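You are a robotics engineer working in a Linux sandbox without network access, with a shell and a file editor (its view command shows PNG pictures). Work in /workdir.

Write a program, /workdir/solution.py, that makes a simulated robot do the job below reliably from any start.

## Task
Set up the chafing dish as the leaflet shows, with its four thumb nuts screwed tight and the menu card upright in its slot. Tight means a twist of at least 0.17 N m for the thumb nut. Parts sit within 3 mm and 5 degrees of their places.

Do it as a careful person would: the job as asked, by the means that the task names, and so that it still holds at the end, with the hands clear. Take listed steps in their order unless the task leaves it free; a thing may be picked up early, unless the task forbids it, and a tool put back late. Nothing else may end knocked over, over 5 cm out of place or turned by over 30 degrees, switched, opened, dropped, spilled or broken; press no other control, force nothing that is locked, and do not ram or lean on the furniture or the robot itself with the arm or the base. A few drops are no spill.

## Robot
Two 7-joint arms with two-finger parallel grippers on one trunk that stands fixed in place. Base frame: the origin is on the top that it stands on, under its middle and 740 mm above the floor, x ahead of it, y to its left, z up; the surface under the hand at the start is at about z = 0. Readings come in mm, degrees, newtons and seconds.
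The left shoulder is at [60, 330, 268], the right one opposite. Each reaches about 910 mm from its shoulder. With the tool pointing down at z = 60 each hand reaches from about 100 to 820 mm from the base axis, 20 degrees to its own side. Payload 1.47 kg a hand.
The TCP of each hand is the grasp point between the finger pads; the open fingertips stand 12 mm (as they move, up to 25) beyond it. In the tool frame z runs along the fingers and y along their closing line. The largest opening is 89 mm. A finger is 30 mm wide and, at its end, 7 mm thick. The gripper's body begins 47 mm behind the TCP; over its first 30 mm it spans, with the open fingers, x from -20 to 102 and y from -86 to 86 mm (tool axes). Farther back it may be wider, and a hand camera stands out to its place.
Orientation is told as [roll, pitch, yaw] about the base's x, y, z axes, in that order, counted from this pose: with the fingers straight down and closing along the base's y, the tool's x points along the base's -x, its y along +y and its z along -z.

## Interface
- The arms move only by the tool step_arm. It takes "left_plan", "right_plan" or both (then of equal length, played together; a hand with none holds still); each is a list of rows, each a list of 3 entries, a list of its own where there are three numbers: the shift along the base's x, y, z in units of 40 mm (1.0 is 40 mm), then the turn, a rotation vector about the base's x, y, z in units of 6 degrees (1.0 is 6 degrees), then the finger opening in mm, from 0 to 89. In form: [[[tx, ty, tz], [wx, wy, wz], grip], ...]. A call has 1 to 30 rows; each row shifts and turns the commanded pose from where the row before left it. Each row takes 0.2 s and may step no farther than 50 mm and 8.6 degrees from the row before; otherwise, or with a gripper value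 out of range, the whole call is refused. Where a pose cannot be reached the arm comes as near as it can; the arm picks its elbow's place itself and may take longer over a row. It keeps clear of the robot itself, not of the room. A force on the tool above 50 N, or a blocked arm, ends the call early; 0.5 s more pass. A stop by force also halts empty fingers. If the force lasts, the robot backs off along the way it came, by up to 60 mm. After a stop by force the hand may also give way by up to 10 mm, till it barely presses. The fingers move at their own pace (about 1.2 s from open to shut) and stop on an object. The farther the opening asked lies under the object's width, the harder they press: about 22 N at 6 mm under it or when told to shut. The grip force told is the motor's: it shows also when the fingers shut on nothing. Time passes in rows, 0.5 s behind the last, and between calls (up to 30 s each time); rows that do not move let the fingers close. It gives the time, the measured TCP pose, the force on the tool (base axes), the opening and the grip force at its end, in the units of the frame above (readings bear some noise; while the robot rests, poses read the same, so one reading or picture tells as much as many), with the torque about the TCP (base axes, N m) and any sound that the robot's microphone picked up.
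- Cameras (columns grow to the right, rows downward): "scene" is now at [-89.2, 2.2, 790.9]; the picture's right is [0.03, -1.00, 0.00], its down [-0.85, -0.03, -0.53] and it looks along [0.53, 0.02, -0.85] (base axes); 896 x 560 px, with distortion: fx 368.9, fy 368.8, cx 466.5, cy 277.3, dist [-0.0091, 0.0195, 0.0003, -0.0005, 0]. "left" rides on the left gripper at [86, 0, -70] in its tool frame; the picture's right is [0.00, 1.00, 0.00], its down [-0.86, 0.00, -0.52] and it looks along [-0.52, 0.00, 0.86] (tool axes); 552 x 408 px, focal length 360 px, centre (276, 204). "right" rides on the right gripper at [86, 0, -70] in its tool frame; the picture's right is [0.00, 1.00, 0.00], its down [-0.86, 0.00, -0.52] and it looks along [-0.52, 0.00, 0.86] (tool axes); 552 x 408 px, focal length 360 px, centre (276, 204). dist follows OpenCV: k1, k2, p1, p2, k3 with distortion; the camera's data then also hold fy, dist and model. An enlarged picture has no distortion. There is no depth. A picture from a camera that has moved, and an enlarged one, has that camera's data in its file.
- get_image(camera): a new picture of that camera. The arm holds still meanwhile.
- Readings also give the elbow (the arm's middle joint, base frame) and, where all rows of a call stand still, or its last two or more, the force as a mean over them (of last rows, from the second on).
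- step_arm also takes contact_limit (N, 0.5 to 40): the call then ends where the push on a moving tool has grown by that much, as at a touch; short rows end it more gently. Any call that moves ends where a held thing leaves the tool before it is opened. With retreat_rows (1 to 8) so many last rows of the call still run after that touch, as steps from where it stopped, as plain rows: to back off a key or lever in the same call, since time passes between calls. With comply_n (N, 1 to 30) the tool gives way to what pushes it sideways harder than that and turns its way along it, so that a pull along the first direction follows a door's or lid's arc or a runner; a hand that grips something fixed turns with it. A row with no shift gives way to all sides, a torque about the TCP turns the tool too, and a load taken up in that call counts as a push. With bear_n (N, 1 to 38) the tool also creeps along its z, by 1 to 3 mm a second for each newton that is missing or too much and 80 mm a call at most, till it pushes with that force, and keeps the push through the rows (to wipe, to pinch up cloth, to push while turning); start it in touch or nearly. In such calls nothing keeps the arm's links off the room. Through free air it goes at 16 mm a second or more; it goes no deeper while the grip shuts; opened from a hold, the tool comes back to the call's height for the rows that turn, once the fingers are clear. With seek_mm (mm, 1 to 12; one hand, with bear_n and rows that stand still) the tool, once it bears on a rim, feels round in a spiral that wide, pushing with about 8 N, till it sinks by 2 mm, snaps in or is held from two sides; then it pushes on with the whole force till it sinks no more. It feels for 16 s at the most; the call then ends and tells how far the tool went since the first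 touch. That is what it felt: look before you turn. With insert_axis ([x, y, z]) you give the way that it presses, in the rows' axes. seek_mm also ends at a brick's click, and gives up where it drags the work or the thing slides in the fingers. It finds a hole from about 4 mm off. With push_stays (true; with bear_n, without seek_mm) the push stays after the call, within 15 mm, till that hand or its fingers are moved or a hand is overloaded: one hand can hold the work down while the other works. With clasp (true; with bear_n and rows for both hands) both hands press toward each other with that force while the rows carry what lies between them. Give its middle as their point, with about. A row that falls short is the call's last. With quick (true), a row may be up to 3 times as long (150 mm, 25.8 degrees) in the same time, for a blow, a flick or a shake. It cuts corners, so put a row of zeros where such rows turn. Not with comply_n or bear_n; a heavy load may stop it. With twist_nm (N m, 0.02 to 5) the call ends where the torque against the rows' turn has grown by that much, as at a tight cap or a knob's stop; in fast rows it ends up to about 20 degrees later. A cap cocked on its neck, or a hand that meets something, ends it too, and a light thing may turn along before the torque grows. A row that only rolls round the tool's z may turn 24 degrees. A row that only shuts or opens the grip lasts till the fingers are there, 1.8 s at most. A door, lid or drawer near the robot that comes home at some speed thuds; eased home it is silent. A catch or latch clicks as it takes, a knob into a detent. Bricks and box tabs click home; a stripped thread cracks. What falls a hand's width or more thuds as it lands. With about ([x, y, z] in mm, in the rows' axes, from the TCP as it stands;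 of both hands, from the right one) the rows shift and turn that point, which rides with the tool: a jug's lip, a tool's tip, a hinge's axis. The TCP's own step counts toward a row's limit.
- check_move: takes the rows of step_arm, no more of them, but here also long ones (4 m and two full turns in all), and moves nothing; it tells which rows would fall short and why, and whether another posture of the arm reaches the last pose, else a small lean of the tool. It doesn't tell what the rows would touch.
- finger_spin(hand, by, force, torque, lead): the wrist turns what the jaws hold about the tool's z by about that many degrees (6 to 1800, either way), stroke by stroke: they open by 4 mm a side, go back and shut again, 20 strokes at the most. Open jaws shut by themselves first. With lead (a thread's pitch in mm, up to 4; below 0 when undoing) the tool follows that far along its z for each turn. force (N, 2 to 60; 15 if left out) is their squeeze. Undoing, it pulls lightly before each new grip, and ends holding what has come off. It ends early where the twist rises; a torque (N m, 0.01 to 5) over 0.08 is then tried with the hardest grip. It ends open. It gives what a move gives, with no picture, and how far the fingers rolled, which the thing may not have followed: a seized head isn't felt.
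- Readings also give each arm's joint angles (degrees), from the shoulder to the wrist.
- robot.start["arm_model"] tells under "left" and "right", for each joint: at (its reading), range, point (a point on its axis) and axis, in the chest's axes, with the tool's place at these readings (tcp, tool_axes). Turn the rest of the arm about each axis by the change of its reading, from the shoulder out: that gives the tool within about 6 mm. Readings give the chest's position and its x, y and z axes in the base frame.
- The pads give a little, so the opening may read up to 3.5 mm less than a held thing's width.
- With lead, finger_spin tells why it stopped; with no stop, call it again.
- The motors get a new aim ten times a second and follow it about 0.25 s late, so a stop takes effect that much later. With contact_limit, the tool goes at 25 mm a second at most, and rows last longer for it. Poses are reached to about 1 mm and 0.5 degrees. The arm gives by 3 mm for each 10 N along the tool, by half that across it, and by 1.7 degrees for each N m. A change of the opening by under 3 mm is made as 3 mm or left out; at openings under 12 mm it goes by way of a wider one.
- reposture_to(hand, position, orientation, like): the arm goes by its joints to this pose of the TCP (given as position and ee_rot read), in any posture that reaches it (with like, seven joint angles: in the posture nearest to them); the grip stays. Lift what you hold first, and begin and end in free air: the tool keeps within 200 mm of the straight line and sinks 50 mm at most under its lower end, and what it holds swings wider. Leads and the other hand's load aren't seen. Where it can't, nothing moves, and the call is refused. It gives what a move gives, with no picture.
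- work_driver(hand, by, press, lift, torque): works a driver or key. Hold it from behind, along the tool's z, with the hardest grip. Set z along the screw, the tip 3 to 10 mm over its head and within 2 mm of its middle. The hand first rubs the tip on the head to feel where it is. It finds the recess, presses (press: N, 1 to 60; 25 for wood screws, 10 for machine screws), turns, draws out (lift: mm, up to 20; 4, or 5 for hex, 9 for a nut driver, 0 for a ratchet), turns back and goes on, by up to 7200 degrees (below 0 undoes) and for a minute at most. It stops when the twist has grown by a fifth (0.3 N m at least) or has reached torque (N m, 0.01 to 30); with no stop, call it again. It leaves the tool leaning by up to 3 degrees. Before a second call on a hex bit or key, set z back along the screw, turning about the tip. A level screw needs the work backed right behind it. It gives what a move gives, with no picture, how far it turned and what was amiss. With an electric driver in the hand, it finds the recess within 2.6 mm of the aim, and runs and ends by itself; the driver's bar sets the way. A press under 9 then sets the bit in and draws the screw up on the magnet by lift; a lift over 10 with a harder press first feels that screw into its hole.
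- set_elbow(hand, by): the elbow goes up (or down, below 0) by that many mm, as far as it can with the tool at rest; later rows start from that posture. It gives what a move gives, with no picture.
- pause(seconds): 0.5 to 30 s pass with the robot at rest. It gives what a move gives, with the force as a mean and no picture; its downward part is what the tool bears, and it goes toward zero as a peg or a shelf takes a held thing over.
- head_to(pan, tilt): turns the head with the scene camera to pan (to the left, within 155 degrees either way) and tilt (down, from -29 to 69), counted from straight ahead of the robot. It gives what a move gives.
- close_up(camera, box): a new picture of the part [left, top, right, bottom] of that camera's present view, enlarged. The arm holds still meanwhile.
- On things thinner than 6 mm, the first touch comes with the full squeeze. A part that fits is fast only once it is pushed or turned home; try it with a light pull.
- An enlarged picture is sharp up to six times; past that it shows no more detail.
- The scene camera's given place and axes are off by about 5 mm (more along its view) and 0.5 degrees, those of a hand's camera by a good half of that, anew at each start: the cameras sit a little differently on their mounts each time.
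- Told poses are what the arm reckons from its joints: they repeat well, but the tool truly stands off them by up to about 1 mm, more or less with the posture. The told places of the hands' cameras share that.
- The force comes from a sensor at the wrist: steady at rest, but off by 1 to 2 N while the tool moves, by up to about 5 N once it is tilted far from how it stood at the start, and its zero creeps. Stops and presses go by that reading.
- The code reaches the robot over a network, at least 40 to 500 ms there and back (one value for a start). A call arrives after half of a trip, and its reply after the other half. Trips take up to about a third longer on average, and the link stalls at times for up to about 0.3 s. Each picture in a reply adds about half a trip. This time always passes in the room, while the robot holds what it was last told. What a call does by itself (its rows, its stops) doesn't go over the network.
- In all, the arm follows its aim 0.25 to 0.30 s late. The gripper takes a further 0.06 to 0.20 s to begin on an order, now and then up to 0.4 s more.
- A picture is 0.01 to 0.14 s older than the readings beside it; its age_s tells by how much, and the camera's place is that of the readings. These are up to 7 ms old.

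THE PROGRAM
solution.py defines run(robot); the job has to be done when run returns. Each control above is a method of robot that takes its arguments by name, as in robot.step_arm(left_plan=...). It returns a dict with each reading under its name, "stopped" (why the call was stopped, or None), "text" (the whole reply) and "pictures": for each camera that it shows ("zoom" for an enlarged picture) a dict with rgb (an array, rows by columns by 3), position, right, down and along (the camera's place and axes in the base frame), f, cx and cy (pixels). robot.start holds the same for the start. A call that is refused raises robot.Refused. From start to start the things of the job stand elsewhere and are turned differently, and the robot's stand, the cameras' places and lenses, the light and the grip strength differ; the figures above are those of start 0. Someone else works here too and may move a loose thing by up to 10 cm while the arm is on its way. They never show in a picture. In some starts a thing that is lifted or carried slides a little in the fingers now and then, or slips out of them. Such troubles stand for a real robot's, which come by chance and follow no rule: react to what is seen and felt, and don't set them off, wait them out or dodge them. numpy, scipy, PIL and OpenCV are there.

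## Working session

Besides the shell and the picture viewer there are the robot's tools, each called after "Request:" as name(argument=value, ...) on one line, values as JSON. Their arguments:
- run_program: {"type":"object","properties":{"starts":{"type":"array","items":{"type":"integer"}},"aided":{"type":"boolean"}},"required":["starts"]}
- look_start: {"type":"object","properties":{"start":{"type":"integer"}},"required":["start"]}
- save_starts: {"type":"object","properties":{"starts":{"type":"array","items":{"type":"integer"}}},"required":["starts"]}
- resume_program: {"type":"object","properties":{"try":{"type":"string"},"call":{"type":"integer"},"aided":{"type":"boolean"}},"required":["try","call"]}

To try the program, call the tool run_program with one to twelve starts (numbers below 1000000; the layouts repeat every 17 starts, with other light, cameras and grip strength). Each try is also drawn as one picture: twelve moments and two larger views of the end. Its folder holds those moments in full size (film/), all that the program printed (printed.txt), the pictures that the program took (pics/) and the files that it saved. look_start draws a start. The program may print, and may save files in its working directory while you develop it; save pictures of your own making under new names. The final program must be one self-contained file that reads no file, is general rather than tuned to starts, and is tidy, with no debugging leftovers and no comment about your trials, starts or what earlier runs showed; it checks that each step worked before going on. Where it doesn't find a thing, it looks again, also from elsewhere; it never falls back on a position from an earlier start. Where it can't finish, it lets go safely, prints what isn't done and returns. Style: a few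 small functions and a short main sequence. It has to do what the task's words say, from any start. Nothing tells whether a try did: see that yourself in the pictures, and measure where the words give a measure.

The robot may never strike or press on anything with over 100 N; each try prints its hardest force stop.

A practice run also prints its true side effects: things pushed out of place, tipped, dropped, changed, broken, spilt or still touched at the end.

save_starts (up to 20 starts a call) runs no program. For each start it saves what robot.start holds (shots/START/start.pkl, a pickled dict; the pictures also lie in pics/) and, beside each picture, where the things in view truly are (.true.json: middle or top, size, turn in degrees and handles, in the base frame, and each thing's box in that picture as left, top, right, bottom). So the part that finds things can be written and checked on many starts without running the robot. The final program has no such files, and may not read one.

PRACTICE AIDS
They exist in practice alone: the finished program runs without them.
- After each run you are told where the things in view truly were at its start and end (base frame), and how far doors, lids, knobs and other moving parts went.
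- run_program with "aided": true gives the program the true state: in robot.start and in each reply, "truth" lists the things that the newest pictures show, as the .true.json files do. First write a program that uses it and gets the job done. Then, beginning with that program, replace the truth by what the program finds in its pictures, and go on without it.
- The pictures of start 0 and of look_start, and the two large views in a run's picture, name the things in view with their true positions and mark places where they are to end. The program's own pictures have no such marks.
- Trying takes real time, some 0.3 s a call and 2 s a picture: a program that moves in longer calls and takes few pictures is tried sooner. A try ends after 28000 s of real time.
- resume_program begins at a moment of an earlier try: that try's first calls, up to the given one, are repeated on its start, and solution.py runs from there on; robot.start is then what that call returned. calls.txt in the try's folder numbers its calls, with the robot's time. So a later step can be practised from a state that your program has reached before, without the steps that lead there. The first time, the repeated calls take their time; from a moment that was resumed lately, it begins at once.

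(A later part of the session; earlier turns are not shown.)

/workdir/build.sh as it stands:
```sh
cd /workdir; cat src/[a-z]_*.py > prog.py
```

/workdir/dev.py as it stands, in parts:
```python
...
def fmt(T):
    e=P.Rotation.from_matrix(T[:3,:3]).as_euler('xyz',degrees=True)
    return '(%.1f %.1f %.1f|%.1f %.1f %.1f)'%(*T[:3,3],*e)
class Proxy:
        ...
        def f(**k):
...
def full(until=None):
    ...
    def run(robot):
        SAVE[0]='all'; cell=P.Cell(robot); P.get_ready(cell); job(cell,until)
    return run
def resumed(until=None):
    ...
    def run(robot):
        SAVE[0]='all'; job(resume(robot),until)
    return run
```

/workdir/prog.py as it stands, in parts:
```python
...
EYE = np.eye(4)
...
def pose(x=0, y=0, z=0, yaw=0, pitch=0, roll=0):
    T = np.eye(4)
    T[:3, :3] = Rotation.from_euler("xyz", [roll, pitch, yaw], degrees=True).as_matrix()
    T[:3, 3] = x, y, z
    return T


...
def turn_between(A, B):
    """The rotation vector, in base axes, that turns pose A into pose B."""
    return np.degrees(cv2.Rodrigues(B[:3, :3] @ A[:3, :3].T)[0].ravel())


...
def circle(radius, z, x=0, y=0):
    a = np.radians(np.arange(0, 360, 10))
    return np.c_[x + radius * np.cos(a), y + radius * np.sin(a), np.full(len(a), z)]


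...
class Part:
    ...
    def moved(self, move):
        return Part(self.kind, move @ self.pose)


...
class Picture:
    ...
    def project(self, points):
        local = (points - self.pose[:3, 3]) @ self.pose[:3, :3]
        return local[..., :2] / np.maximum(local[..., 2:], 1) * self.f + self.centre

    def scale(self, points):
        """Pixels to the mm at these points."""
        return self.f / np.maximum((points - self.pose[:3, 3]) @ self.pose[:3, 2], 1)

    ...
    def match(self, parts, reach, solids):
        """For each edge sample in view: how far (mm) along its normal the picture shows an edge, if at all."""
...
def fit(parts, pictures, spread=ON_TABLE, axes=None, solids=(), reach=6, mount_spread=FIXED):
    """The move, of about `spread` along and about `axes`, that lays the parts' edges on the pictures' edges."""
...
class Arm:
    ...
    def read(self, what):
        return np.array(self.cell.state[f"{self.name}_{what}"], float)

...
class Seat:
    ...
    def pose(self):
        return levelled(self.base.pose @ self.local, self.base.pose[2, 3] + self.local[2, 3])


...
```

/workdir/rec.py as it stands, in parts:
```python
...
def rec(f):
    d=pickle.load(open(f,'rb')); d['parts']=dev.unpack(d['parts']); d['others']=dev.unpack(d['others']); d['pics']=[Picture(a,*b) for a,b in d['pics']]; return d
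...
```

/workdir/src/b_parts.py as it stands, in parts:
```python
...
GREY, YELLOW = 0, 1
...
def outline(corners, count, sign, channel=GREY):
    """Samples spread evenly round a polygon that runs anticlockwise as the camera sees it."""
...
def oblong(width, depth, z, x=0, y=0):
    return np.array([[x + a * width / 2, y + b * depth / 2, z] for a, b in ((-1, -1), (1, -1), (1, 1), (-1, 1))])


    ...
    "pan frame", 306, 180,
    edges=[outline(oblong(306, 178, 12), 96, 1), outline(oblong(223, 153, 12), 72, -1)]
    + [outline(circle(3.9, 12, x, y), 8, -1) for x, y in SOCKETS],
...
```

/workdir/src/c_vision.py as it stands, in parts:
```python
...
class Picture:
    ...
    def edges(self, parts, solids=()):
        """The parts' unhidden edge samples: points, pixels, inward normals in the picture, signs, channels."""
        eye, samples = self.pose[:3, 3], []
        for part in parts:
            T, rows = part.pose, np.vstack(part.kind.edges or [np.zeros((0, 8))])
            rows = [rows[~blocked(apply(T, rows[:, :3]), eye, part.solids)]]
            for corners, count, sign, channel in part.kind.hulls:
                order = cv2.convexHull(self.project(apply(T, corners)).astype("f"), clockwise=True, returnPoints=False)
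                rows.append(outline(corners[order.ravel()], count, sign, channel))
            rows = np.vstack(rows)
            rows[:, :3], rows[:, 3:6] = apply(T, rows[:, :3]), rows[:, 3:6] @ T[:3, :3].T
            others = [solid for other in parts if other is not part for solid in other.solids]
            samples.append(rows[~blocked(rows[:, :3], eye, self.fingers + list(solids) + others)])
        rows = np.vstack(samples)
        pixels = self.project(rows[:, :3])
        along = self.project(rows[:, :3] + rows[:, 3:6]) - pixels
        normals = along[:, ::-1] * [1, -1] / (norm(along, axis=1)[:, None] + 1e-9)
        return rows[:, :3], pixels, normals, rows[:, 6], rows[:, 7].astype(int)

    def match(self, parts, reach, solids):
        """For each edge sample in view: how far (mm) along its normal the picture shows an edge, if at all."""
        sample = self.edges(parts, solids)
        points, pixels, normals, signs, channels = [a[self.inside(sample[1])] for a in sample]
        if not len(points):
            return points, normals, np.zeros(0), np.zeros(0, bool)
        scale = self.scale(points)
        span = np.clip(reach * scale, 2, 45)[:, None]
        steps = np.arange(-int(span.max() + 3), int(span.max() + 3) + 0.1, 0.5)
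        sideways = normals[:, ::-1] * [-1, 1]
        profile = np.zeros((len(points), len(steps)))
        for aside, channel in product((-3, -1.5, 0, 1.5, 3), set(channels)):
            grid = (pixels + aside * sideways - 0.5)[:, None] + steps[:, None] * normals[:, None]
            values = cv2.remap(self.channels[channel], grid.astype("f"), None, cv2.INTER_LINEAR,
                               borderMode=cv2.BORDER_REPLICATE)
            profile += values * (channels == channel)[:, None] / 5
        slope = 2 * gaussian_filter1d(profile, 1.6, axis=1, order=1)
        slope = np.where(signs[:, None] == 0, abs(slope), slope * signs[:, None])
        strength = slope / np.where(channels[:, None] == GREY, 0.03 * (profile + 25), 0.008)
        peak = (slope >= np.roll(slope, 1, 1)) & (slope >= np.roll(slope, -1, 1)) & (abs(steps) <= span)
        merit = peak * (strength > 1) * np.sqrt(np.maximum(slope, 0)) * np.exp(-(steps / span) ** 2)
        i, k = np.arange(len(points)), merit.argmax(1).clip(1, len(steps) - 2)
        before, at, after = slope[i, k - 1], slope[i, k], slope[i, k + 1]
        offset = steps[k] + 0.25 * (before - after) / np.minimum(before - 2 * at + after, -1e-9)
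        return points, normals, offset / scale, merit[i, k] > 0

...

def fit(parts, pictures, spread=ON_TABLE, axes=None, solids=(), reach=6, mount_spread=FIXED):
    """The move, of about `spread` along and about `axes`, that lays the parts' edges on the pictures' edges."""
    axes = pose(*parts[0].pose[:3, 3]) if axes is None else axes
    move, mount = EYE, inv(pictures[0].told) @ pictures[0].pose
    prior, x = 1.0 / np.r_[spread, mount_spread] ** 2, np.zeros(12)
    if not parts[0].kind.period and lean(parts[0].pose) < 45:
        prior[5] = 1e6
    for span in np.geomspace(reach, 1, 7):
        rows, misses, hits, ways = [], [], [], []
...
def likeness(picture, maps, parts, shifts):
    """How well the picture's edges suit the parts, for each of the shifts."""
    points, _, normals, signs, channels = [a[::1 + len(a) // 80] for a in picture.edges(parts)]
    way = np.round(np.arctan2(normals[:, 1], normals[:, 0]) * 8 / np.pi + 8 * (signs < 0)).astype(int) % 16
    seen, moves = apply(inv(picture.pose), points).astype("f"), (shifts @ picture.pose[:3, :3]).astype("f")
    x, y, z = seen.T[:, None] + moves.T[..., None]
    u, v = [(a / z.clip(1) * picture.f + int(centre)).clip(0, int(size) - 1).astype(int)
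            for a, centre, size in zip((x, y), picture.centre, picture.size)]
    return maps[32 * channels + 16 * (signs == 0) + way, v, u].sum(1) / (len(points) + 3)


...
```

```bash
cd /workdir; awk '/^#3[0-9] /,/DONE fuel/' runs/020_start0/log.txt | sed -e 's/ *\(left\|right\) joints allow.*\]//' | cut -c1-210 | head -70
```

```text
#30 reposture_to hand=left pos=[442, 523, 370] ori=[0, 2, -163] lik=[26, -16, -45, 105, -11, 85, 0] 
     t83.3/137 [441.4, 523.1, 370.0] [0.4, 1.6, -163.0] F [-0.4, -0.6, -0.1] M [0.09, -0.06, 0.0] gap 88.8 0.1
#31 reposture_to hand=right pos=[403, 252, 138] ori=[0, 0, -150] lik=[59, 47, 0, 62, 0, 70, 29] 
     t86.4/139 [404.1, 251.5, 138.6] [0.1, 0.3, -149.8] F [0.0, 0.5, -0.5] M [-0.07, 0.01, 0.0] gap 88.8 0.0
#32 step_arm r=1x[0 0 0 0 0 0] g88 
     t88.2/141 [402.7, 252.7, 138.7] [0.1, 0.3, -149.8] F [0.1, 0.5, -0.3] M [-0.08, 0.01, 0.0] gap 88.8 0.1
#33 close_up camera=right box=[178, 90, 376, 237]
   fit fuel can 1 OK q0.86 n67 (404.6 250.9 0.0|0.0 0.0 0.0) d [ 1.25 -1.47  0.  ] [0. 0. 0.] err[-0.4 -0.1 -1. ] yaw0.0 tilt0 0.0s
#34 step_arm r=4x[  1.9  -1.8 -67.5  -0.1   0.3  -0.2] g72 
     t90.4/143 [405.0, 250.8, 70.8] [-0.1, -0.2, -150.3] F [0.1, 0.5, -0.2] M [-0.08, 0.0, 0.0] gap 72.0 0.1
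#35 close_up camera=right box=[140, 132, 410, 332]
   fit fuel can 1 OK q0.85 n65 (404.4 250.9 0.0|0.0 -0.0 0.0) d [-0.16 -0.04  0.  ] [0. 0. 0.] err[-0.6 -0.1 -1. ] yaw0.0 tilt0 0.0s
#36 step_arm r=2x[ -0.6   0.1 -32.6   0.   -0.2   0.3] g72 contact_limit=6 
     t93.0/145 [404.9, 250.5, 38.0] [-0.1, -0.2, -149.8] F [0.1, 0.5, -0.1] M [-0.08, 0.02, -0.01] gap 72.0 0.0
#37 step_arm r=1x[0 0 0 0 0 0] g0 
     t95.2/147 [404.8, 250.5, 38.2] [-0.1, -0.2, -149.8] F [0.1, 0.6, -0.1] M [-0.08, 0.0, 0.0] gap 57.2 22.2
#38 close_up camera=right box=[110, 166, 438, 408]
   fit fuel can 1 OK q0.79 n64 (404.6 250.0 0.0|0.0 0.0 0.0) d [ 0.17 -0.89  0.  ] [ 0.03  0.02 -0.  ] err[-0.4 -1.  -1. ] yaw0.0 tilt0 0.0s
#39 step_arm r=3x[ 0.  0. 35.  0.  0.  0.] g0 
     t97.1/150 [404.2, 250.4, 72.6] [-0.1, -0.3, -149.8] F [0.1, 0.5, -1.3] M [-0.08, 0.02, 0.0] gap 57.2 21.8
#40 reposture_to hand=right pos=[403, 247, 103] ori=[0, 0, -150] lik=[59, 48, 1, 67, -1, 65, 29] 
     t98.3/152 [402.8, 247.1, 102.9] [-0.1, -0.3, -149.8] F [0.0, 0.7, -1.3] M [-0.11, 0.01, -0.01] gap 57.2 21.9
#41 reposture_to hand=right pos=[553, -165, 146] ori=[0, 0, -162] lik=[18, 15, 0, 112, 0, 53, 0] 
     t101.0/155 [553.9, -163.1, 146.5] [-0.1, -0.1, -161.3] F [0.0, 0.5, -1.4] M [-0.07, 0.0, 0.0] gap 57.2 21.6
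#42 reposture_to hand=right pos=[559, -163, 122] ori=[0, 0, -162] lik=[18, 18, 0, 112, 0, 50, 0] 
     t102.1/156 [560.3, -161.7, 122.8] [-0.1, -0.1, -161.3] F [0.1, 0.5, -1.1] M [-0.08, 0.01, 0.0] gap 57.2 22.7
#43 close_up camera=right box=[0, 0, 552, 408]
   fit burner tray 1 OK q0.79 n49 (517.5 -126.8 -0.0|0.0 -0.0 138.2) d [-0.15 -0.12  0.  ] [ 0.    0.   -0.07] err[-0.2  0.4 -0. ] yaw0.2 tilt0 0.0s
#44 close_up camera=right box=[114, 166, 441, 408]
   fit fuel can 1 OK q0.84 n65 (559.1 -162.1 81.4|-1.1 1.5 -11.5) d [-0.95  0.   -3.2 ] [-0.82  1.81 -0.  ] err[-0.3 -0.9  0.4] yaw0.5 tilt2 0.0s
#45 step_arm r=2x[ -1.9  -1.9 -39.4   0.7  -1.7  -0.3] g0 
     t105.2/161 [557.4, -165.1, 83.3] [-0.3, 1.6, -161.8] F [0.1, 0.5, -1.1] M [-0.08, 0.01, 0.0] gap 57.2 21.7
#46 step_arm r=1x[0.6 0.8 0.  0.  0.  0. ] g0 
     t106.2/162 [558.3, -164.1, 82.9] [-0.2, 1.6, -161.8] F [0.0, 0.6, -1.2] M [-0.1, 0.0, -0.01] gap 57.2 21.8
#47 step_arm r=1x[0.1 0.3 0.  0.  0.  0. ] g0 
     t107.2/163 [558.3, -164.3, 82.9] [-0.2, 1.6, -161.8] F [0.0, 0.6, -1.3] M [-0.09, -0.01, -0.01] gap 57.2 21.6
#48 step_arm r=1x[0.1 0.4 0.  0.  0.  0. ] g0 
     t109.1/165 [558.1, -163.2, 82.4] [-0.2, 1.6, -161.8] F [0.1, 0.5, -1.4] M [-0.08, 0.0, 0.0] gap 57.2 21.5
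#49 step_arm r=1x[ 0.2 -0.2  0.   0.   0.   0. ] g0 
     t110.1/166 [558.2, -164.3, 82.4] [-0.2, 1.6, -161.8] F [0.1, 0.5, -1.4] M [-0.09, 0.01, -0.01] gap 57.2 21.3
#50 close_up camera=right box=[0, 0, 552, 408]
   fit burner tray 1 OK q0.70 n40 (517.6 -127.0 -0.0|0.0 -0.0 138.1) d [ 0.17 -0.12  0.  ] [-0.    0.   -0.09] err[-0.   0.2 -0. ] yaw0.1 tilt0 0.0s
#51 close_up camera=right box=[115, 165, 437, 404]
   fit fuel can 1 OK q0.81 n65 (558.7 -164.1 41.2|-0.1 0.6 -12.0) d [0.62 0.17 0.27] [0.17 0.41 0.  ] err[-0.1 -0.1 -0.8] yaw0.0 tilt0 0.0s
#52 step_arm r=1x[  0.3   0.5 -12.    0.1  -0.2   0.1] g0 
     t112.1/169 [557.9, -163.4, 70.5] [-0.2, 1.6, -161.8] F [0.3, 0.3, -1.4] M [-0.05, 0.03, 0.0] gap 57.2 22.3
#53 step_arm r=1x[ 0.4 -0.2  0.   0.   0.   0. ] g0 
     t113.2/170 [558.0, -163.4, 70.3] [-0.2, 1.6, -161.8] F [0.1, 0.3, -1.3] M [-0.05, 0.0, -0.01] gap 57.2 21.9
#54 step_arm r=1x[ 0.4 -0.2  0.   0.   0.   0. ] g0 
     t114.2/172 [559.1, -163.7, 70.7] [-0.2, 1.6, -161.8] F [0.1, 0.5, -1.2] M [-0.09, 0.01, 0.0] gap 57.2 21.8
#55 step_arm r=1x[-0.3 -0.   0.   0.   0.   0. ] g0 
     t115.3/173 [558.9, -163.7, 70.4] [-0.2, 1.6, -161.8] F [0.1, 0.5, -1.3] M [-0.08, 0.02, -0.01] gap 57.2 21.9
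#56 step_arm r=7x[  0.   0. -19.   0.   0.   0.] g0 contact_limit=6 
     t117.0/175 [558.9, -163.8, 65.2] [-0.2, 1.6, -161.8] F [-0.9, 0.2, -0.7] M [-0.09, 0.02, 0.0] gap 57.2 21.8 stopped in row 4 (right hand): the force on the tool changed by as much as was asked; the command
#57 step_arm r=10x[0 0 0 0 0 0] g0 bear_n=8 seek_mm=3 insert_axis=[0, 0, -1] 
     t120.2/179 [557.7, -164.2, 53.3] [-0.2, 1.9, -161.8] F [-0.1, 0.2, 0.3] M [-0.02, 0.0, 0.0] gap 57.2 21.6 stopped in row 10 (right hand): it sank and bears again, or is held from two sides; the commanded p
#58 step_arm r=1x[ 0.   0.  -1.9  0.   0.   0. ] g0 contact_limit=6 
     t121.2/180 [558.1, -164.1, 53.3] [-0.2, 1.9, -161.8] F [-0.9, -0.5, 3.2] M [0.01, 0.04, 0.03] gap 57.2 21.9
#59 step_arm r=1x[0 0 0 0 0 0] g66 
     t122.9/182 [558.2, -164.1, 53.3] [-0.2, 1.9, -161.8] F [0.0, 0.4, -0.2] M [-0.06, -0.02, 0.0] gap 66.8 0.0
#60 step_arm r=4x[ 0.  -0.1 25.   0.   0.   0. ] g66 
     t124.5/183 [557.6, -163.8, 76.6] [-0.2, 2.0, -161.8] F [-0.1, 0.4, -0.4] M [-0.06, -0.02, -0.01] gap 66.8 0.0
#61 step_arm r=4x[ 0.  0. 75.  0.  0.  0.] g66 
     t126.2/185 [557.3, -164.2, 151.2] [-0.2, 2.0, -161.8] F [0.2, 0.6, -0.4] M [-0.08, 0.03, 0.0] gap 66.4 0.0
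#62 close_up camera=right box=[0, 0, 552, 408]
   fit burner tray 1 OK q0.88 n72 (517.7 -126.9 -0.0|0.0 -0.0 138.3) d [ 0.02  0.06 -0.  ] [ 0.  -0.   0.2] err[-0.   0.3 -0. ] yaw0.3 tilt0 0.0s
   fit fuel can 1 OK q0.67 n67 (559.1 -163.9 11.7|0.0 0.0 -11.7) d [ 0.38 -0.38 -0.31] [ 0.03 -0.   -0.  ] err[ 0.1 -0.9 -1.3] yaw0.3 tilt0 0.0s
== DONE fuel can call 62 t 126.2
```

```bash
cd /workdir; cat > ll.sh <<'E'
# ll.sh RUN FROM TO : compact log of calls FROM..TO
awk -v a=$2 -v b=$3 '/^#/{n=substr($1,2)+0} n>=a&&n<=b' /workdir/runs/$1/log.txt | sed -e 's/ *\(left\|right\) joints allow[^]]*\]//' -e 's/; the commanded pose is now the measured one//' -e 's/stopped in row \([0-9]*\) ([a-z]* hand):/STOP\1/' -e 's/the force on the tool changed by as much as was asked/touch/' -e 's/step_arm //' -e 's/reposture_to hand=/rep /' -e 's/pos=.*lik=//' -e 's/close_up camera=/pic /' -e 's/ box=.*//' -e 's/, / /g' -e 's/ M \[[^]]*\]//' -e 's/\/[0-9]* \[/ [/' -e 's/ [0-9.]*s$//' -e 's/  */ /g' | awk '/^#/{if(l)print l; l=$0; next} /^ t[0-9]/{l=l" ->"$0; next} {if(l)print l; l=""; print}END{if(l)print l}' | cut -c1-${W:-260}
E
W=400 sh ll.sh 020_start1 50 52; echo; sh ll.sh 020_start0 129 160
```

```text
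#50 l=1x[0.2 0.3 0. 0. 0. 0. ] g0  -> t103.6 [558.5 164.0 66.0] [0.2 0.3 103.8] F [-0.1 0.1 -1.1] gap 57.5 26.9
#51 l=7x[ 0. 0. -19. 0. 0. 0.] g0 contact_limit=6  -> t105.1 [558.5 164.5 59.9] [0.2 0.3 103.8] F [-0.4 0.4 -1.0] gap 57.5 26.9 STOP4 touch; the commanded pose now lies on the row's line as far along as the tool got
#52 l=10x[0 0 0 0 0 0] g0 bear_n=8 seek_mm=3 insert_axis=[0 0 -1]  -> t123.0 [554.9 165.0 49.9] [0.0 0.8 107.0] F [-5.1 -1.4 6.8] gap 57.5 27.1 the left tool went since the first touch: [-3.5 0.7 -0.2]

#129 pic right
 fit leg 1 OK q0.89 n69 (690.4 -17.1 5.0|0.0 0.0 143.9) d [-0.07 -0.34 0. ] [ 0. 0. -0.56] err[ 0.4 -0.1 -0.5] yaw-0.1 tilt0
#130 r=3x[ -0.1 -0. -52.4 0.4 -0.2 -0.7] g30 contact_limit=6  -> t219.9 [689.5 -19.1 111.2] [0.2 12.2 -126.3] F [-0.1 0.6 0.2] gap 30.4 0.0
#131 r=1x[0 0 0 0 0 0] g0  -> t221.3 [689.4 -19.3 111.0] [0.2 12.2 -126.3] F [0.0 0.6 0.4] gap 16.0 21.6
#132 pic right
 fit leg 1 OK q0.90 n68 (690.6 -17.3 5.0|-0.0 -0.3 144.2) d [ 0.24 -0.19 0. ] [0.17 0.23 0.27] err[-0.2 -0.5 -0.5] yaw0.2 tilt0
#133 r=3x[ 0. 0. 35. 0. 0. 0.] g0  -> t223.3 [689.5 -18.8 147.0] [0.2 12.2 -126.3] F [0.2 0.6 -0.1] gap 10.4 1.2
#134 rep right [24 40 2 72 6 58 -32]  -> t224.4 [682.4 -20.3 176.0] [0.2 12.2 -126.3] F [0.1 0.5 -0.5] gap 5.6 20.6
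#135 rep right [5 -7 0 118 11 60 -50]  -> t226.4 [533.4 -259.4 281.9] [-0.2 13.1 -130.1] F [0.2 0.4 -0.5] gap 5.6 20.9
#136 rep right [5 5 0 118 11 48 -50]  -> t227.7 [577.2 -263.9 199.6] [0.6 12.1 -132.1] F [-0.1 0.4 -0.6] gap 5.6 20.7
#137 pic right
 fit burner tray 4 OK q0.72 n157 (517.6 -126.2 -0.0|0.0 -0.0 138.2) d [0.34 0.7 0. ] [-0. 0. -0.08] err[-0.1 1. -0. ] yaw0.2 tilt0
#138 pic right
 fit leg 1 OK q0.41 n55 (582.4 -260.7 94.1|-2.2 0.9 138.3) d [3.41 1.95 0.54] [ 1.19 -2.06 -0.01] err[-0.8 0.2 35.6] yaw-7.7 tilt1
#139 r=3x[ 0.7 0.2 -41.6 0.1 0. -0.2] g0  -> t230.2 [581.0 -263.6 168.7] [1.2 12.9 -132.0] F [-0.4 0.5 12.4] gap 5.2 20.8
#140 r=1x[-1.7 -0.1 0. 0. 0.5 0. ] g0  -> t231.2 [579.3 -263.8 168.0] [0.5 12.6 -132.2] F [-0.1 0.1 11.0] gap 5.2 21.6
#141 r=1x[-1.1 -0.3 0. 0. 0. 0. ] g0  -> t232.2 [578.3 -264.1 167.7] [0.6 12.6 -132.2] F [-0.3 0.0 11.5] gap 5.6 21.1
#142 r=1x[-0.6 -0. 0. 0. 0. 0. ] g0  -> t233.3 [578.1 -264.5 167.6] [0.6 12.6 -132.2] F [-0.2 0.0 11.5] gap 5.6 20.7
#143 r=1x[-0.5 0.2 0. 0. 0. 0. ] g0  -> t234.4 [577.6 -263.9 167.5] [0.6 12.5 -132.2] F [-0.3 -0.3 11.7] gap 5.6 20.5
#144 pic right
 fit burner tray 4 OK q0.63 n114 (517.4 -126.2 -0.0|0.0 -0.0 138.3) d [-0.13 0.02 0. ] [-0. -0. 0.13] err[-0.2 1. -0. ] yaw0.3 tilt0
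#145 pic right
 fit leg 1 OK q0.40 n52 (583.8 -260.6 63.7|-2.6 1.3 138.2) d [3.93 1.53 2.17] [ 0.92 -2.4 -0.03] err[-1. 0.3 30.1] yaw-13.8 tilt2
#146 r=2x[ 0.9 0.4 -24.5 -1.1 2.7 0.1] g0  -> t236.6 [582.3 -263.9 160.1] [-0.1 10.9 -132.7] F [-4.6 -0.5 34.7] gap 5.2 21.1
#147 r=1x[-2.1 -0.1 0. 0. 0.6 0. ] g0  -> t237.6 [581.6 -264.9 159.8] [-0.2 10.4 -132.6] F [-2.7 -2.0 34.3] gap 5.2 21.2
#148 r=1x[-1.7 0.8 0. -0. 0.4 -0. ] g0  -> t238.7 [580.7 -265.1 159.8] [-0.3 10.1 -132.5] F [-1.6 -2.3 33.8] gap 5.2 20.9
#149 r=1x[-1.7 1. 0. 0. 0. 0. ] g0  -> t239.8 [579.3 -264.4 159.5] [-0.1 10.2 -132.4] F [-0.5 -3.1 31.7] gap 5.6 21.3
#150 r=1x[-0.5 0.7 0. -0. 0.3 -0. ] g0  -> t240.9 [578.9 -263.9 159.6] [0.1 10.0 -132.5] F [-0.6 -3.8 31.9] gap 5.6 20.7
#151 r=16x[ 0. 0. -45.6 0. 0. 0. ] g0 contact_limit=6  -> t242.3 [579.8 -264.6 159.6] [0.0 10.1 -132.5] F [0.1 0.5 0.8] gap 5.2 21.2 STOP3 touch; the commanded pose now lies on the row's line as far along as the tool got
#152 r=10x[0 0 0 0 0 0] g0 bear_n=8 seek_mm=3 insert_axis=[0 0 -1]  -> t259.8 [578.7 -267.0 158.8] [-0.3 9.8 -131.2] F [-2.6 -0.3 7.6] gap 5.2 20.5 the right tool went since the first touch: [-1.5 -2.6 -1.1]
#153 r=15x[ 0. 0. -44.8 0. 0. 0. ] g0 contact_limit=6  -> t261.1 [578.4 -266.5 158.8] [-0.1 10.0 -132.1] F [-1.3 0.9 3.1] gap 5.2 21.1 STOP3 touch; the commanded pose now lies on the row's line as far along as the tool got
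#154 r=2x[ 0. 0. 32. 0. 0. 0.] g0  -> t262.4 [578.5 -266.5 190.2] [-0.2 10.0 -132.1] F [-0.1 0.6 -0.4] gap 5.2 21.1
== PRINT the leg doesn't go in
#155 l=1x[0 0 0 0 0 0] g89  -> t263.4 [441.6 522.7 369.8] [0.4 1.6 -163.0] F [-0.3 -0.1 -0.2] gap 88.8 0.2
#156 l=4x[-0.1 0.2 25. 0. 0. 0. ] g89  -> t265.1 [441.6 522.6 394.5] [0.4 1.6 -163.0] F [-0.2 -0.1 0.2] gap 88.8 0.0
#157 l=4x[ 0. 0. 75. 0. 0. 0.] g89  -> t266.9 [441.5 522.7 470.0] [0.4 1.6 -163.0] F [-0.3 -0.2 0.0] gap 88.8 0.0
#158 rep left [26 -16 -45 105 -11 85 0]  -> t268.4 [441.4 522.6 370.4] [0.4 1.5 -162.5] F [-0.3 -0.4 0.4] gap 88.8 0.1
#159 r=1x[0 0 0 0 0 0] g14  -> t269.7 [578.8 -266.2 190.6] [-0.1 10.0 -132.1] F [-0.1 0.5 0.1] gap 14.0 0.1
#160 r=4x[ 0. -0. 25. 0. 0. 0.] g14  -> t271.4 [579.1 -266.5 215.2] [-0.1 10.0 -132.1] F [0.0 0.5 0.4] gap 14.0 0.1
```

```bash
cd /workdir; sh ll.sh 020_start1 208 226; cat > mo.py <<'E'
"""mo.py RUN n1 n2 ... : montage of overlay pictures -> v/a.png"""
import sys,cv2,numpy as np,os
run=sys.argv[1]; ims=[]
for a in sys.argv[2:]:
    if '_' in a: run=a; continue
    im=cv2.imread(f'/workdir/runs/{run}/o/{int(a):04d}.jpg'); h=int(os.environ.get('H',408))
    im=cv2.resize(im,(im.shape[1]*h//im.shape[0],h),interpolation=cv2.INTER_AREA); cv2.putText(im,a,(4,16),0,.6,(0,255,255),2); ims.append(im)
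n=int(os.environ.get('N',2)); rows=[np.hstack(ims[i:i+n]) for i in range(0,len(ims),n)]; w=max(r.shape[1] for r in rows)
cv2.imwrite('/workdir/v/a.png',np.vstack([np.pad(r,((0,0),(0,w-r.shape[1]),(0,0))) for r in rows]))
E
ls runs/020_start1/o | tail -12 | tr '\n' ' '
```

```text
#208 rep left [26 -16 -45 105 -11 85 0]  -> t306.5 [441.3 523.0 370.1] [0.3 1.4 -162.7] F [-0.1 0.1 -0.1] gap 50.0 0.0
#209 rep right [-5 37 0 82 0 61 -5]  -> t309.2 [690.7 -385.0 125.7] [0.0 -0.1 179.9] F [0.3 -0.4 -0.4] gap 50.0 0.0
#210 r=1x[0 0 0 0 0 0] g72  -> t311.5 [690.5 -383.9 124.2] [0.0 -0.2 179.9] F [0.1 -0.1 -1.1] gap 71.1 0.2
#211 pic right
 fit pan frame 1 OK q0.80 n86 (689.6 -251.0 0.0|-0.0 0.0 90.2) d [-1.11 1. -0. ] [ 0. -0. 0.26] err[-1.4 0. 0. ] yaw0.2 tilt0
#212 r=4x[ -0.5 0.7 -78.5 -0. -0.2 0.3] g56  -> t313.2 [690.2 -383.9 46.5] [-0.1 0.4 -179.6] F [-0.1 0.0 -0.4] gap 55.1 0.0
#213 pic right
 fit pan frame 1 OK q0.83 n61 (689.2 -251.6 0.0|-0.0 0.0 90.1) d [-0.41 -0.61 -0. ] [ 0. 0. -0.15] err[-1.8 -0.6 0. ] yaw0.1 tilt0
#214 r=2x[ -0.9 0.1 -22.1 -0.1 0.4 -0.3] g56 contact_limit=6  -> t314.9 [688.9 -383.7 24.2] [-0.1 -0.1 179.9] F [-0.3 0.2 -0.7] gap 55.1 0.0
#215 r=1x[0 0 0 0 0 0] g0  -> t316.9 [689.0 -383.3 24.4] [-0.1 0.0 -180.0] F [-1.4 -0.3 -0.7] gap 40.8 27.3
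#216 pic right
 fit pan frame 1 OK q0.66 n44 (689.5 -251.7 0.0|0.0 -0.0 90.2) d [ 0.31 -0.13 0.02] [0.01 0. 0.11] err[-1.5 -0.7 0. ] yaw0.2 tilt0
#217 r=3x[ 0. 0. 35. 0. 0. 0.] g0  -> t318.4 [688.8 -383.2 58.4] [0.2 -0.3 179.9] F [0.3 -0.1 -4.7] gap 40.8 27.2
#218 rep right [-25 54 0 53 58 104 -27]  -> t320.7 [688.6 -383.5 229.9] [-65.2 0.2 179.8] F [0.4 0.4 -4.3] gap 41.1 28.3
#219 rep right [14 15 0 116 79 63 -35]  -> t322.9 [549.7 -23.5 229.8] [-65.1 0.4 178.7] F [0.6 0.6 -4.1] gap 41.1 28.4
#220 rep right [32 19 0 92 0 69 33]  -> t325.4 [541.0 -29.5 231.4] [0.5 0.2 178.8] F [-0.2 -0.2 -4.2] gap 41.1 27.8
#221 rep right [32 22 0 92 0 66 33]  -> t326.5 [549.8 -23.8 205.0] [0.4 0.2 178.8] F [0.0 0.4 -4.4] gap 41.1 28.0
#222 pic right
 fit burner tray 7 OK q0.65 n135 (553.5 108.8 -0.0|-0.0 0.0 89.1) d [-0.09 0.64 0. ] [0. 0. 0.19] err[ 0.5 0.7 -0. ] yaw0.1 tilt0
#223 pic scene
#224 pic right
 fit pan frame 1 FAIL q0.41 n228 (550.8 107.6 180.4|-0.0 0.8 90.0) d [-2.33 0.03 0.87] [-0.35 0.19 1.01] err[-4.2 -1.4 4.4] yaw1.0 tilt2
== PRINT the pan frame is not where it should be
#225 l=1x[0 0 0 0 0 0] g59  -> t328.5 [441.5 523.5 370.1] [0.3 1.4 -162.7] F [0.0 0.4 -0.1] gap 59.2 0.0
#226 l=4x[-0. 0.1 25. 0. 0. 0. ] g59  -> t330.0 [441.1 523.6 394.5] [0.3 1.3 -162.7] F [-0.1 0.4 -0.4] gap 59.2 0.0
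0213_frame.pkl 0216.jpg 0216_frame.pkl 0222.jpg 0222_tray.pkl 0223.jpg 0224.jpg 0224_frame.pkl 0230.jpg 0230_detect.pkl 0232.jpg 0232_detect.pkl 
```

```bash
cd /workdir; python mo.py 020_start1 223 224; cat rec.py
```

```text
"""offline access to recorded fits"""
import dev,pickle,glob,sys,cv2,numpy as np
from prog import *
import prog as P
def rec(f):
    d=pickle.load(open(f,'rb')); d['parts']=dev.unpack(d['parts']); d['others']=dev.unpack(d['others']); d['pics']=[Picture(a,*b) for a,b in d['pics']]; return d
def show(ims,n=3,out='v/a.png',s=1):
    ims=[cv2.resize(a,(int(552*s),int(408*s)),interpolation=cv2.INTER_AREA if s<1 else cv2.INTER_CUBIC) for a in ims]
    while len(ims)%n: ims.append(0*ims[0])
    cv2.imwrite(out,np.vstack([np.hstack(ims[i:i+n]) for i in range(0,len(ims),n)]))
def side(pic,T,R,Z,s=8):
    """picture laid on the plane through the part's axis that faces the camera (x>0 toward the camera) and across it"""
    e=apply(inv(T),pic.pose[:3,3]); a=heading(e); out=[]
    for b in (a,a+90):
        X,Zs=np.meshgrid(np.arange(-R,R,1/s),np.arange(Z[1],Z[0],-1/s))
        uv=(pic.project(apply(T@pose(yaw=b),np.stack([X,0*X,Zs],-1)))-.5).astype('f')
        im=cv2.remap(pic.im,uv,None,cv2.INTER_CUBIC)
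        for x in range(-R,R,5):
            for z in range(0,Z[1],5): cv2.circle(im,(int((x+R)*s),int((Z[1]-z)*s)),1+(x%10==0 and z%10==0),(0,0,255),-1)
        out.append(im)
    return out
def lp(f,cal=pickle.load(open('/workdir/cal0.pkl','rb'))):
    p=pickle.load(open(f,'rb')); st=p['state']; h=min(('left','right'),key=lambda h:norm(np.array(st[h+'_position'])-p['position']))
    return Picture(p,from_twist(cal[h=='left']))
if __name__=='__main__':
    ims=[]
    for f in sys.argv[1:]:
        d=rec(f); k=dict(d['k']); solids=[s for p in d['others'] for s in p.solids]
        r=fit(d['parts'],d['pics'],*d['a'],solids=solids,**k); after=[p.moved(r.move) for p in d['parts']]
        print(f[-30:],f'q{r.quality:.2f} n{r.count}',dev.fmt(after[0].pose),(after[0].pose-d['parts'][0].pose)[:3,3],turn_between(EYE,r.move))
        dev.draw(d['pics'][-1].im,d['pics'][-1],after,(0,0,255),solids); ims.append(d['pics'][-1].im)
    show(ims,4 if len(ims)>6 else 3,s=.75 if len(ims)>6 else 1)
```

View /workdir/v/a.png

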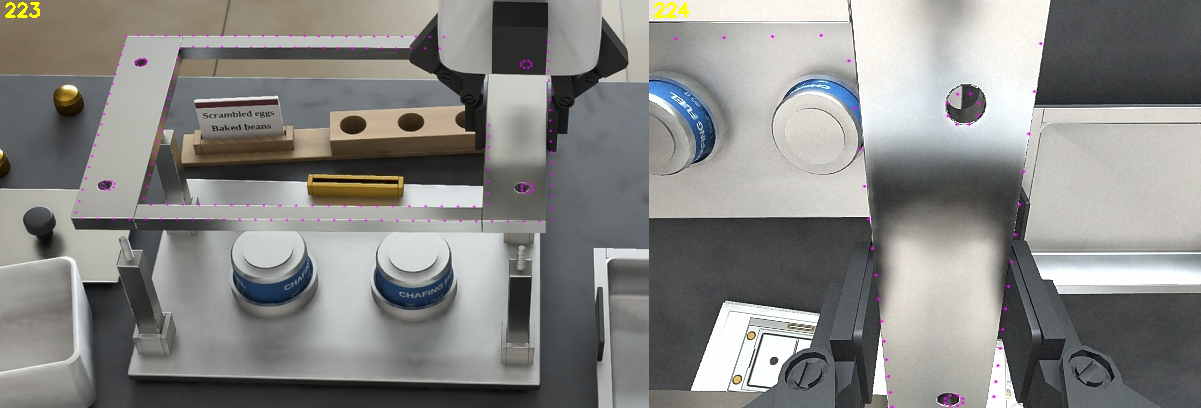

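```bash
cd /workdir; cat > hits.py <<'E'
"""hits.py pkl... : refit recorded fits, draw hits (green) and misses (red)"""
from rec import *
import os
def redo(f,spread=None,**kw):
    d=rec(f if f[0]=='r' else glob.glob(f'runs/{f}*.pkl')[0]); k={**d['k'],**kw}; solids=[s for p in d['others'] for s in p.solids]
    a=d['a'] if spread is None else (spread,)
    r=fit(d['parts'],d['pics'],*a,solids=solids,**k); after=[p.moved(r.move) for p in d['parts']]; ims=[]; qs=[]
    for pic in d['pics']:
        pts,n,off,found=pic.match(after,1,solids); hit=found&(abs(off)<np.maximum(.7,1.1/pic.scale(pts))); qs.append(f'{hit.sum()}/{len(hit)}')
        for (u,v),h in zip(pic.project(pts),hit): cv2.circle(pic.im,(int((u-.5)*16),int((v-.5)*16)),22,(0,255,0) if h else (0,0,255),-1,cv2.LINE_AA,4)
        ims.append(pic.im)
    print(f[-26:],f'q{r.quality:.2f}',*qs,dev.fmt(after[0].pose),(after[0].pose-d['parts'][0].pose)[:3,3],turn_between(EYE,r.move))
    return ims
def mont(ims,n=2,h=408):
    ims=[cv2.resize(im,(im.shape[1]*h//im.shape[0],h),interpolation=cv2.INTER_AREA) for im in ims]
    rows=[np.hstack(ims[i:i+n]) for i in range(0,len(ims),n)]; w=max(r.shape[1] for r in rows)
    cv2.imwrite('/workdir/v/a.png',np.vstack([np.pad(r,((0,0),(0,w-r.shape[1]),(0,0))) for r in rows]))
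if __name__=='__main__': mont([im for f in sys.argv[1:] for im in redo(f)],int(os.environ.get('N',2)),int(os.environ.get('H',408)))
E
sh ll.sh 020_start9 215 237 | grep -v "^#.*1x\[" | cut -c1-190
```

```text
#215 rep right [41 -14 0 137 -4 33 7]  -> t331.6 [421.0 -18.7 248.2] [0.7 23.7 -142.4] F [-0.3 0.4 -3.4] gap 41.0 27.7
#216 rep right [41 -7 0 137 -4 26 7]  -> t333.4 [434.1 -4.4 210.0] [0.4 23.8 -142.0] F [-0.3 -0.2 -3.7] gap 41.0 28.2
#217 pic right
 fit burner tray 7 OK q0.68 n147 (517.5 -107.9 -0.0|0.0 0.0 127.6) d [-0.45 -0.03 -0. ] [0. 0. 0.04] err[ 0.2 -0.2 -0. ] yaw-0.4 tilt0
#218 pic scene
#219 pic right
 fit pan frame 1 OK q0.67 n97 (518.5 -105.6 176.3|-0.5 -2.0 128.3) d [ 0.31 1.13 -5.73] [1.94 0.89 0.46] err[-0.4 0.2 2.3] yaw-0.7 tilt3
#220 r=3x[ -0.4 -0.4 -41.8 -1.9 -0.8 -0.6] g0  -> t335.5 [433.5 -5.0 167.6] [2.2 23.4 -141.9] F [-0.3 0.0 -3.6] gap 41.0 27.7
#225 pic right
 fit burner tray 7 OK q0.65 n115 (517.7 -108.1 -0.0|0.0 0.0 127.7) d [ 0.18 -0.17 -0. ] [0. 0. 0.03] err[ 0.4 -0.4 -0. ] yaw-0.3 tilt0
#226 pic scene
#227 pic right
 fit pan frame 1 OK q0.68 n93 (518.6 -107.8 138.7|-0.7 0.3 127.7) d [ 0.39 -0.01 0.76] [ 0.11 -0.48 0.12] err[-0.5 0.2 2.7] yaw-0.3 tilt1
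#233 r=6x[ 0. 0. -16.7 0. 0. 0. ] g0 contact_limit=6  -> t346.9 [434.7 -4.6 141.7] [2.8 23.4 -141.6] F [-2.0 -0.4 3.4] gap 41.0 27.9
#235 r=4x[-0.7 0.9 25. 0. 0. 0. ] g50  -> t350.3 [433.3 -4.0 163.9] [2.4 23.0 -141.8] F [-0.2 -0.1 -0.1] gap 49.8 0.2
#236 r=4x[ 0. 0. 75. 0. 0. 0.] g50  -> t351.8 [433.3 -4.9 239.2] [2.4 23.0 -141.8] F [-0.3 0.0 -0.1] gap 49.8 0.0
#237 pic right
 fit burner tray 7 OK q0.69 n216 (517.5 -107.7 -0.0|0.0 0.0 127.7) d [-0.19 0.4 -0. ] [-0. -0. 0.03] err[ 0.2 0.1 -0. ] yaw-0.3 tilt0
 fit pan frame 1 OK q0.81 n91 (518.6 -107.2 112.7|0.3 -0.4 127.8) d [1.1 0.5 0.68] [0.12 0.42 0.12] err[0.6 0.8 0.7] yaw-0.2 tilt0
== DONE pan frame call 237 t 351.8
```

```bash
cd /workdir; python hits.py 020_start1/o/0224_f 020_start9/o/0219_f 020_start9/o/0227_f
```

```text
(no output)
```

View /workdir/v/a.png

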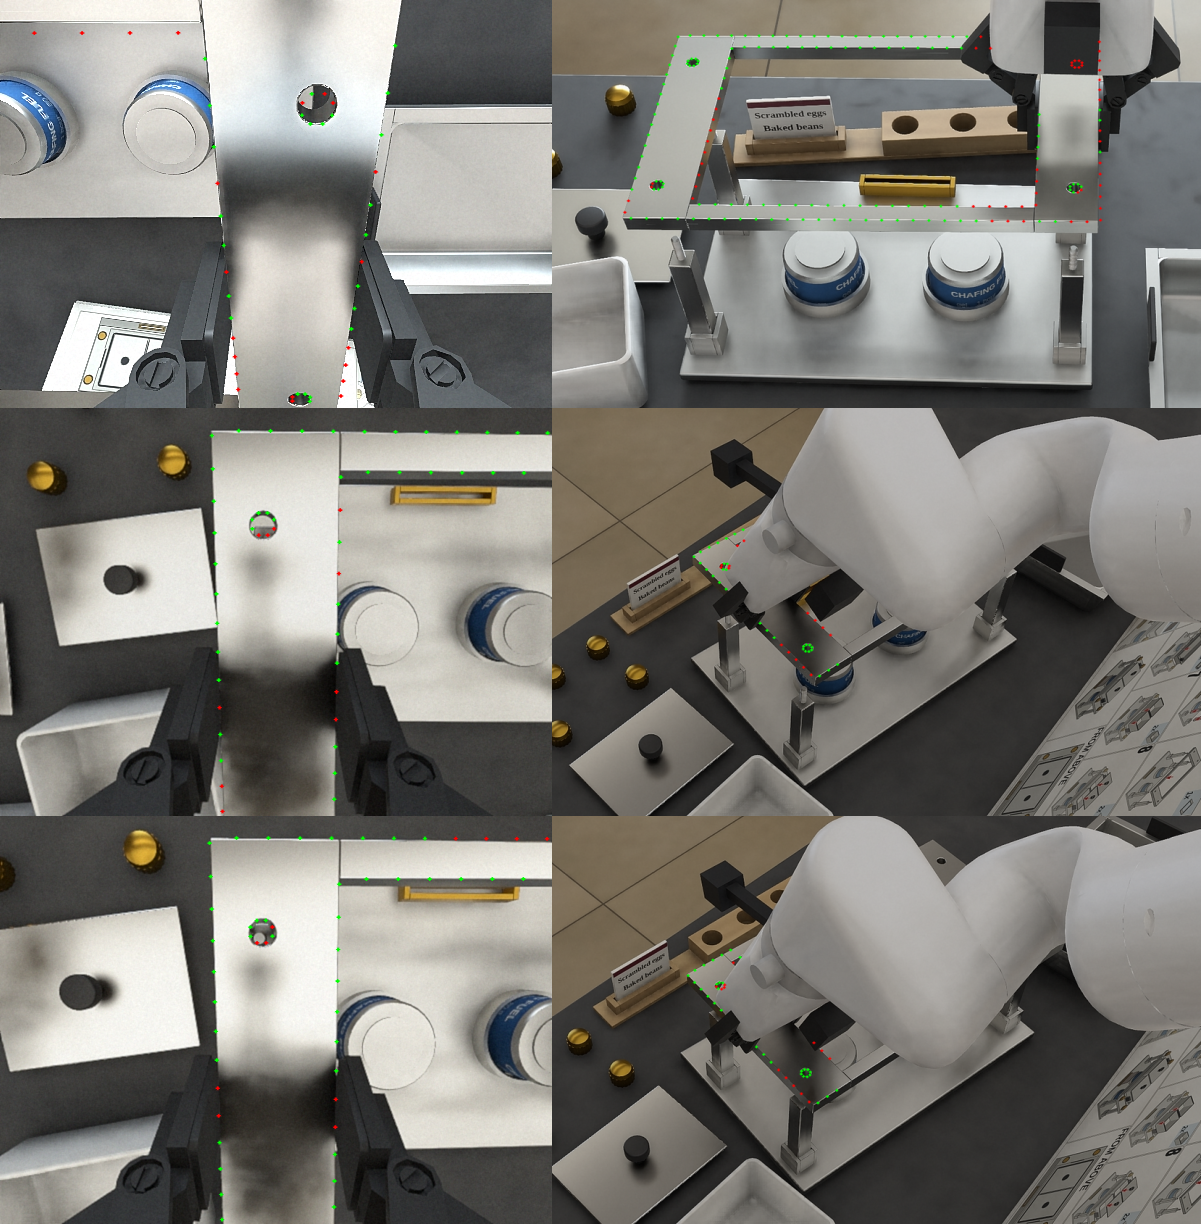

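```bash
cd /workdir; cat > qs.py <<'E'
"""qs.py glob... : quality of recorded fits, by kind"""
from rec import *
from multiprocessing import Pool
def one(f):
    d=rec(f); solids=[s for p in d['others'] for s in p.solids]
    if 'mount_spread' in d['k']: return None
    r=fit(d['parts'],d['pics'][:1],*d['a'],solids=solids,**d['k'])
    tag=d['parts'][0].kind.name.split()[-1]+(f"+{len(d['parts'])//4}" if len(d['parts'])>1 else '')+('^' if d['parts'][0].pose[2,3]>6 else '')
    return tag,r.quality,r.count,f
if __name__=='__main__':
    fs=[f for g in sys.argv[1:] for f in sorted(glob.glob(f'runs/{g}/o/*.pkl')) if 'detect' not in f]
    R=[r for r in Pool(2).map(one,fs) if r]
    for tag in sorted(set(r[0] for r in R)):
        a=sorted((r[1],r[2],r[3]) for r in R if r[0]==tag)
        print(f'{tag:9} n{len(a):3} med {a[len(a)//2][0]:.2f} low',' '.join(f"{q:.2f}/{n}({f.split('start')[1].replace('/o/',':')[:7].rstrip('_')})" for q,n,f in a[:5]))
E
export OMP_NUM_THREADS=1 OPENBLAS_NUM_THREADS=1; python qs.py '020_*'
python - <<'E'
s=open('src/c_vision.py').read()
s=s.replace("slope = np.where(signs[:, None] == 0, abs(slope), slope * signs[:, None])","slope = slope * signs[:, None] + abs(slope) * (1 - abs(signs[:, None]))")
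s=s.replace("""            others = [solid for other in parts""","""            rows[:, 6] *= np.where((T[2, 3] > 6) & (rows[:, 7] == GREY), 0.25, 1)
            others = [solid for other in parts""")
s=s.replace("16 * (signs == 0) + way","16 * (abs(signs) < 1) + way")
open('src/c_vision.py','w').write(s)
s=open('src/b_parts.py').read()
s=s.replace("""edges=[outline(oblong(306, 178, 12), 96, 1), outline(oblong(223, 153, 12), 72, -1)]""","""edges=[outline(oblong(306, 178, 12), 160, 1), outline(oblong(223, 153, 12), 120, -1)]""")
open('src/b_parts.py','w').write(s)
E
sh build.sh; echo; python qs.py '020_*'
```

```text
(no output)
```

```bash
cd /workdir; cut -c10- log.txt; sed -i '/^P.print=_print/d' dev.py; sed -i "s/SAVE\[0\]='all'; cell=P.Cell/P.print=_print; SAVE[0]='all'; cell=P.Cell/; s/SAVE\[0\]='all'; job(resume/P.print=_print; SAVE[0]='all'; job(resume/" dev.py; cp src/c_vision.py /tmp/c_new.py; sed -i 's/GREY), 0.25, 1)/GREY), 1, 1)/' src/c_vision.py; sh build.sh; export OMP_NUM_THREADS=1 OPENBLAS_NUM_THREADS=1; echo before; python qs.py '020_*' | grep -E '\^|\+'; cp /tmp/c_new.py src/c_vision.py; sh build.sh
```

```text
can       n 30 med 0.83 low 0.04/52(9:0058) 0.63/67(9:0036) 0.66/67(9:0071) 0.68/69(9:0033) 0.72/65(3:0064)
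can^      n 24 med 0.83 low 0.60/72(9:0089) 0.60/75(3:0056) 0.62/70(3:0077) 0.64/71(1:0057) 0.65/68(9:0042)
dish      n  4 med 0.94 low 0.63/112(3:0027) 0.84/79(9:0027) 0.94/112(0:0027) 0.94/112(1:0027)
frame     n 10 med 0.85 low 0.78/147(9:0204) 0.82/133(1:0211) 0.84/71(1:0216) 0.84/78(9:0209) 0.84/92(1:0213)
frame^    n  4 med 0.88 low 0.85/69(1:0224) 0.86/143(9:0237) 0.88/80(9:0219) 0.92/80(9:0227)
leaflet   n  3 med 0.82 low 0.63/104(3:0027) 0.82/96(0:0027) 0.83/100(9:0027)
leg       n 42 med 0.90 low 0.84/67(1:0123) 0.85/68(1:0091) 0.86/67(1:0126) 0.87/67(1:0094) 0.87/68(0:0127)
leg^      n 43 med 0.91 low 0.08/70(3:0216) 0.16/70(3:0208) 0.18/70(3:0192) 0.20/72(3:0184) 0.20/72(3:0200)
lid       n  4 med 0.88 low 0.71/76(1:0027) 0.73/76(3:0027) 0.88/73(0:0027) 0.94/76(9:0027)
nut       n 16 med 0.83 low 0.43/32(1:0027) 0.49/32(0:0027) 0.57/32(9:0027) 0.71/32(3:0027) 0.74/32(9:0337)
nut^      n 10 med 0.86 low 0.54/32(9:0272) 0.54/32(9:0301) 0.57/32(9:0332) 0.80/32(9:0316) 0.80/32(9:0346)
pan       n  4 med 0.94 low 0.75/119(3:0027) 0.89/122(1:0027) 0.94/119(0:0027) 0.96/119(9:0027)
rack+1    n  4 med 0.81 low 0.72/377(3:0027) 0.78/391(1:0027) 0.81/382(9:0027) 0.81/379(0:0027)
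tray      n 36 med 0.81 low 0.65/62(0:0011) 0.65/57(9:0021) 0.66/61(9:0012) 0.66/82(3:0056) 0.70/40(0:0050)
tray+0    n 24 med 0.67 low 0.53/59(3:0070) 0.59/112(1:0105) 0.61/86(3:0067) 0.61/120(3:0077) 0.61/131(9:0106)
tray+1    n 30 med 0.71 low 0.59/129(3:0167) 0.61/112(9:0133) 0.62/130(3:0148) 0.63/114(0:0144) 0.64/113(1:0191)
tray+2    n 11 med 0.66 low 0.53/307(9:0301) 0.55/200(9:0291) 0.59/318(9:0284) 0.60/123(9:0352) 0.62/162(9:0332)
before
can^      n 24 med 0.83 low 0.60/72(9:0089) 0.60/75(3:0056) 0.62/70(3:0077) 0.64/71(1:0057) 0.65/68(9:0042)
frame^    n  4 med 0.81 low 0.61/67(1:0224) 0.77/80(9:0219) 0.81/80(9:0227) 0.81/142(9:0237)
leg^      n 43 med 0.91 low 0.08/70(3:0216) 0.16/70(3:0208) 0.18/70(3:0192) 0.20/72(3:0184) 0.20/72(3:0200)
nut^      n 10 med 0.86 low 0.54/32(9:0272) 0.54/32(9:0301) 0.57/32(9:0332) 0.80/32(9:0316) 0.80/32(9:0346)
rack+1    n  4 med 0.81 low 0.72/377(3:0027) 0.78/391(1:0027) 0.81/382(9:0027) 0.81/379(0:0027)
tray+0    n 24 med 0.67 low 0.53/59(3:0070) 0.59/112(1:0105) 0.61/86(3:0067) 0.61/120(3:0077) 0.61/131(9:0106)
tray+1    n 30 med 0.71 low 0.59/129(3:0167) 0.61/112(9:0133) 0.62/130(3:0148) 0.63/114(0:0144) 0.64/113(1:0191)
tray+2    n 11 med 0.66 low 0.52/307(9:0301) 0.54/200(9:0291) 0.56/123(9:0352) 0.58/162(9:0332) 0.59/318(9:0284)
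```

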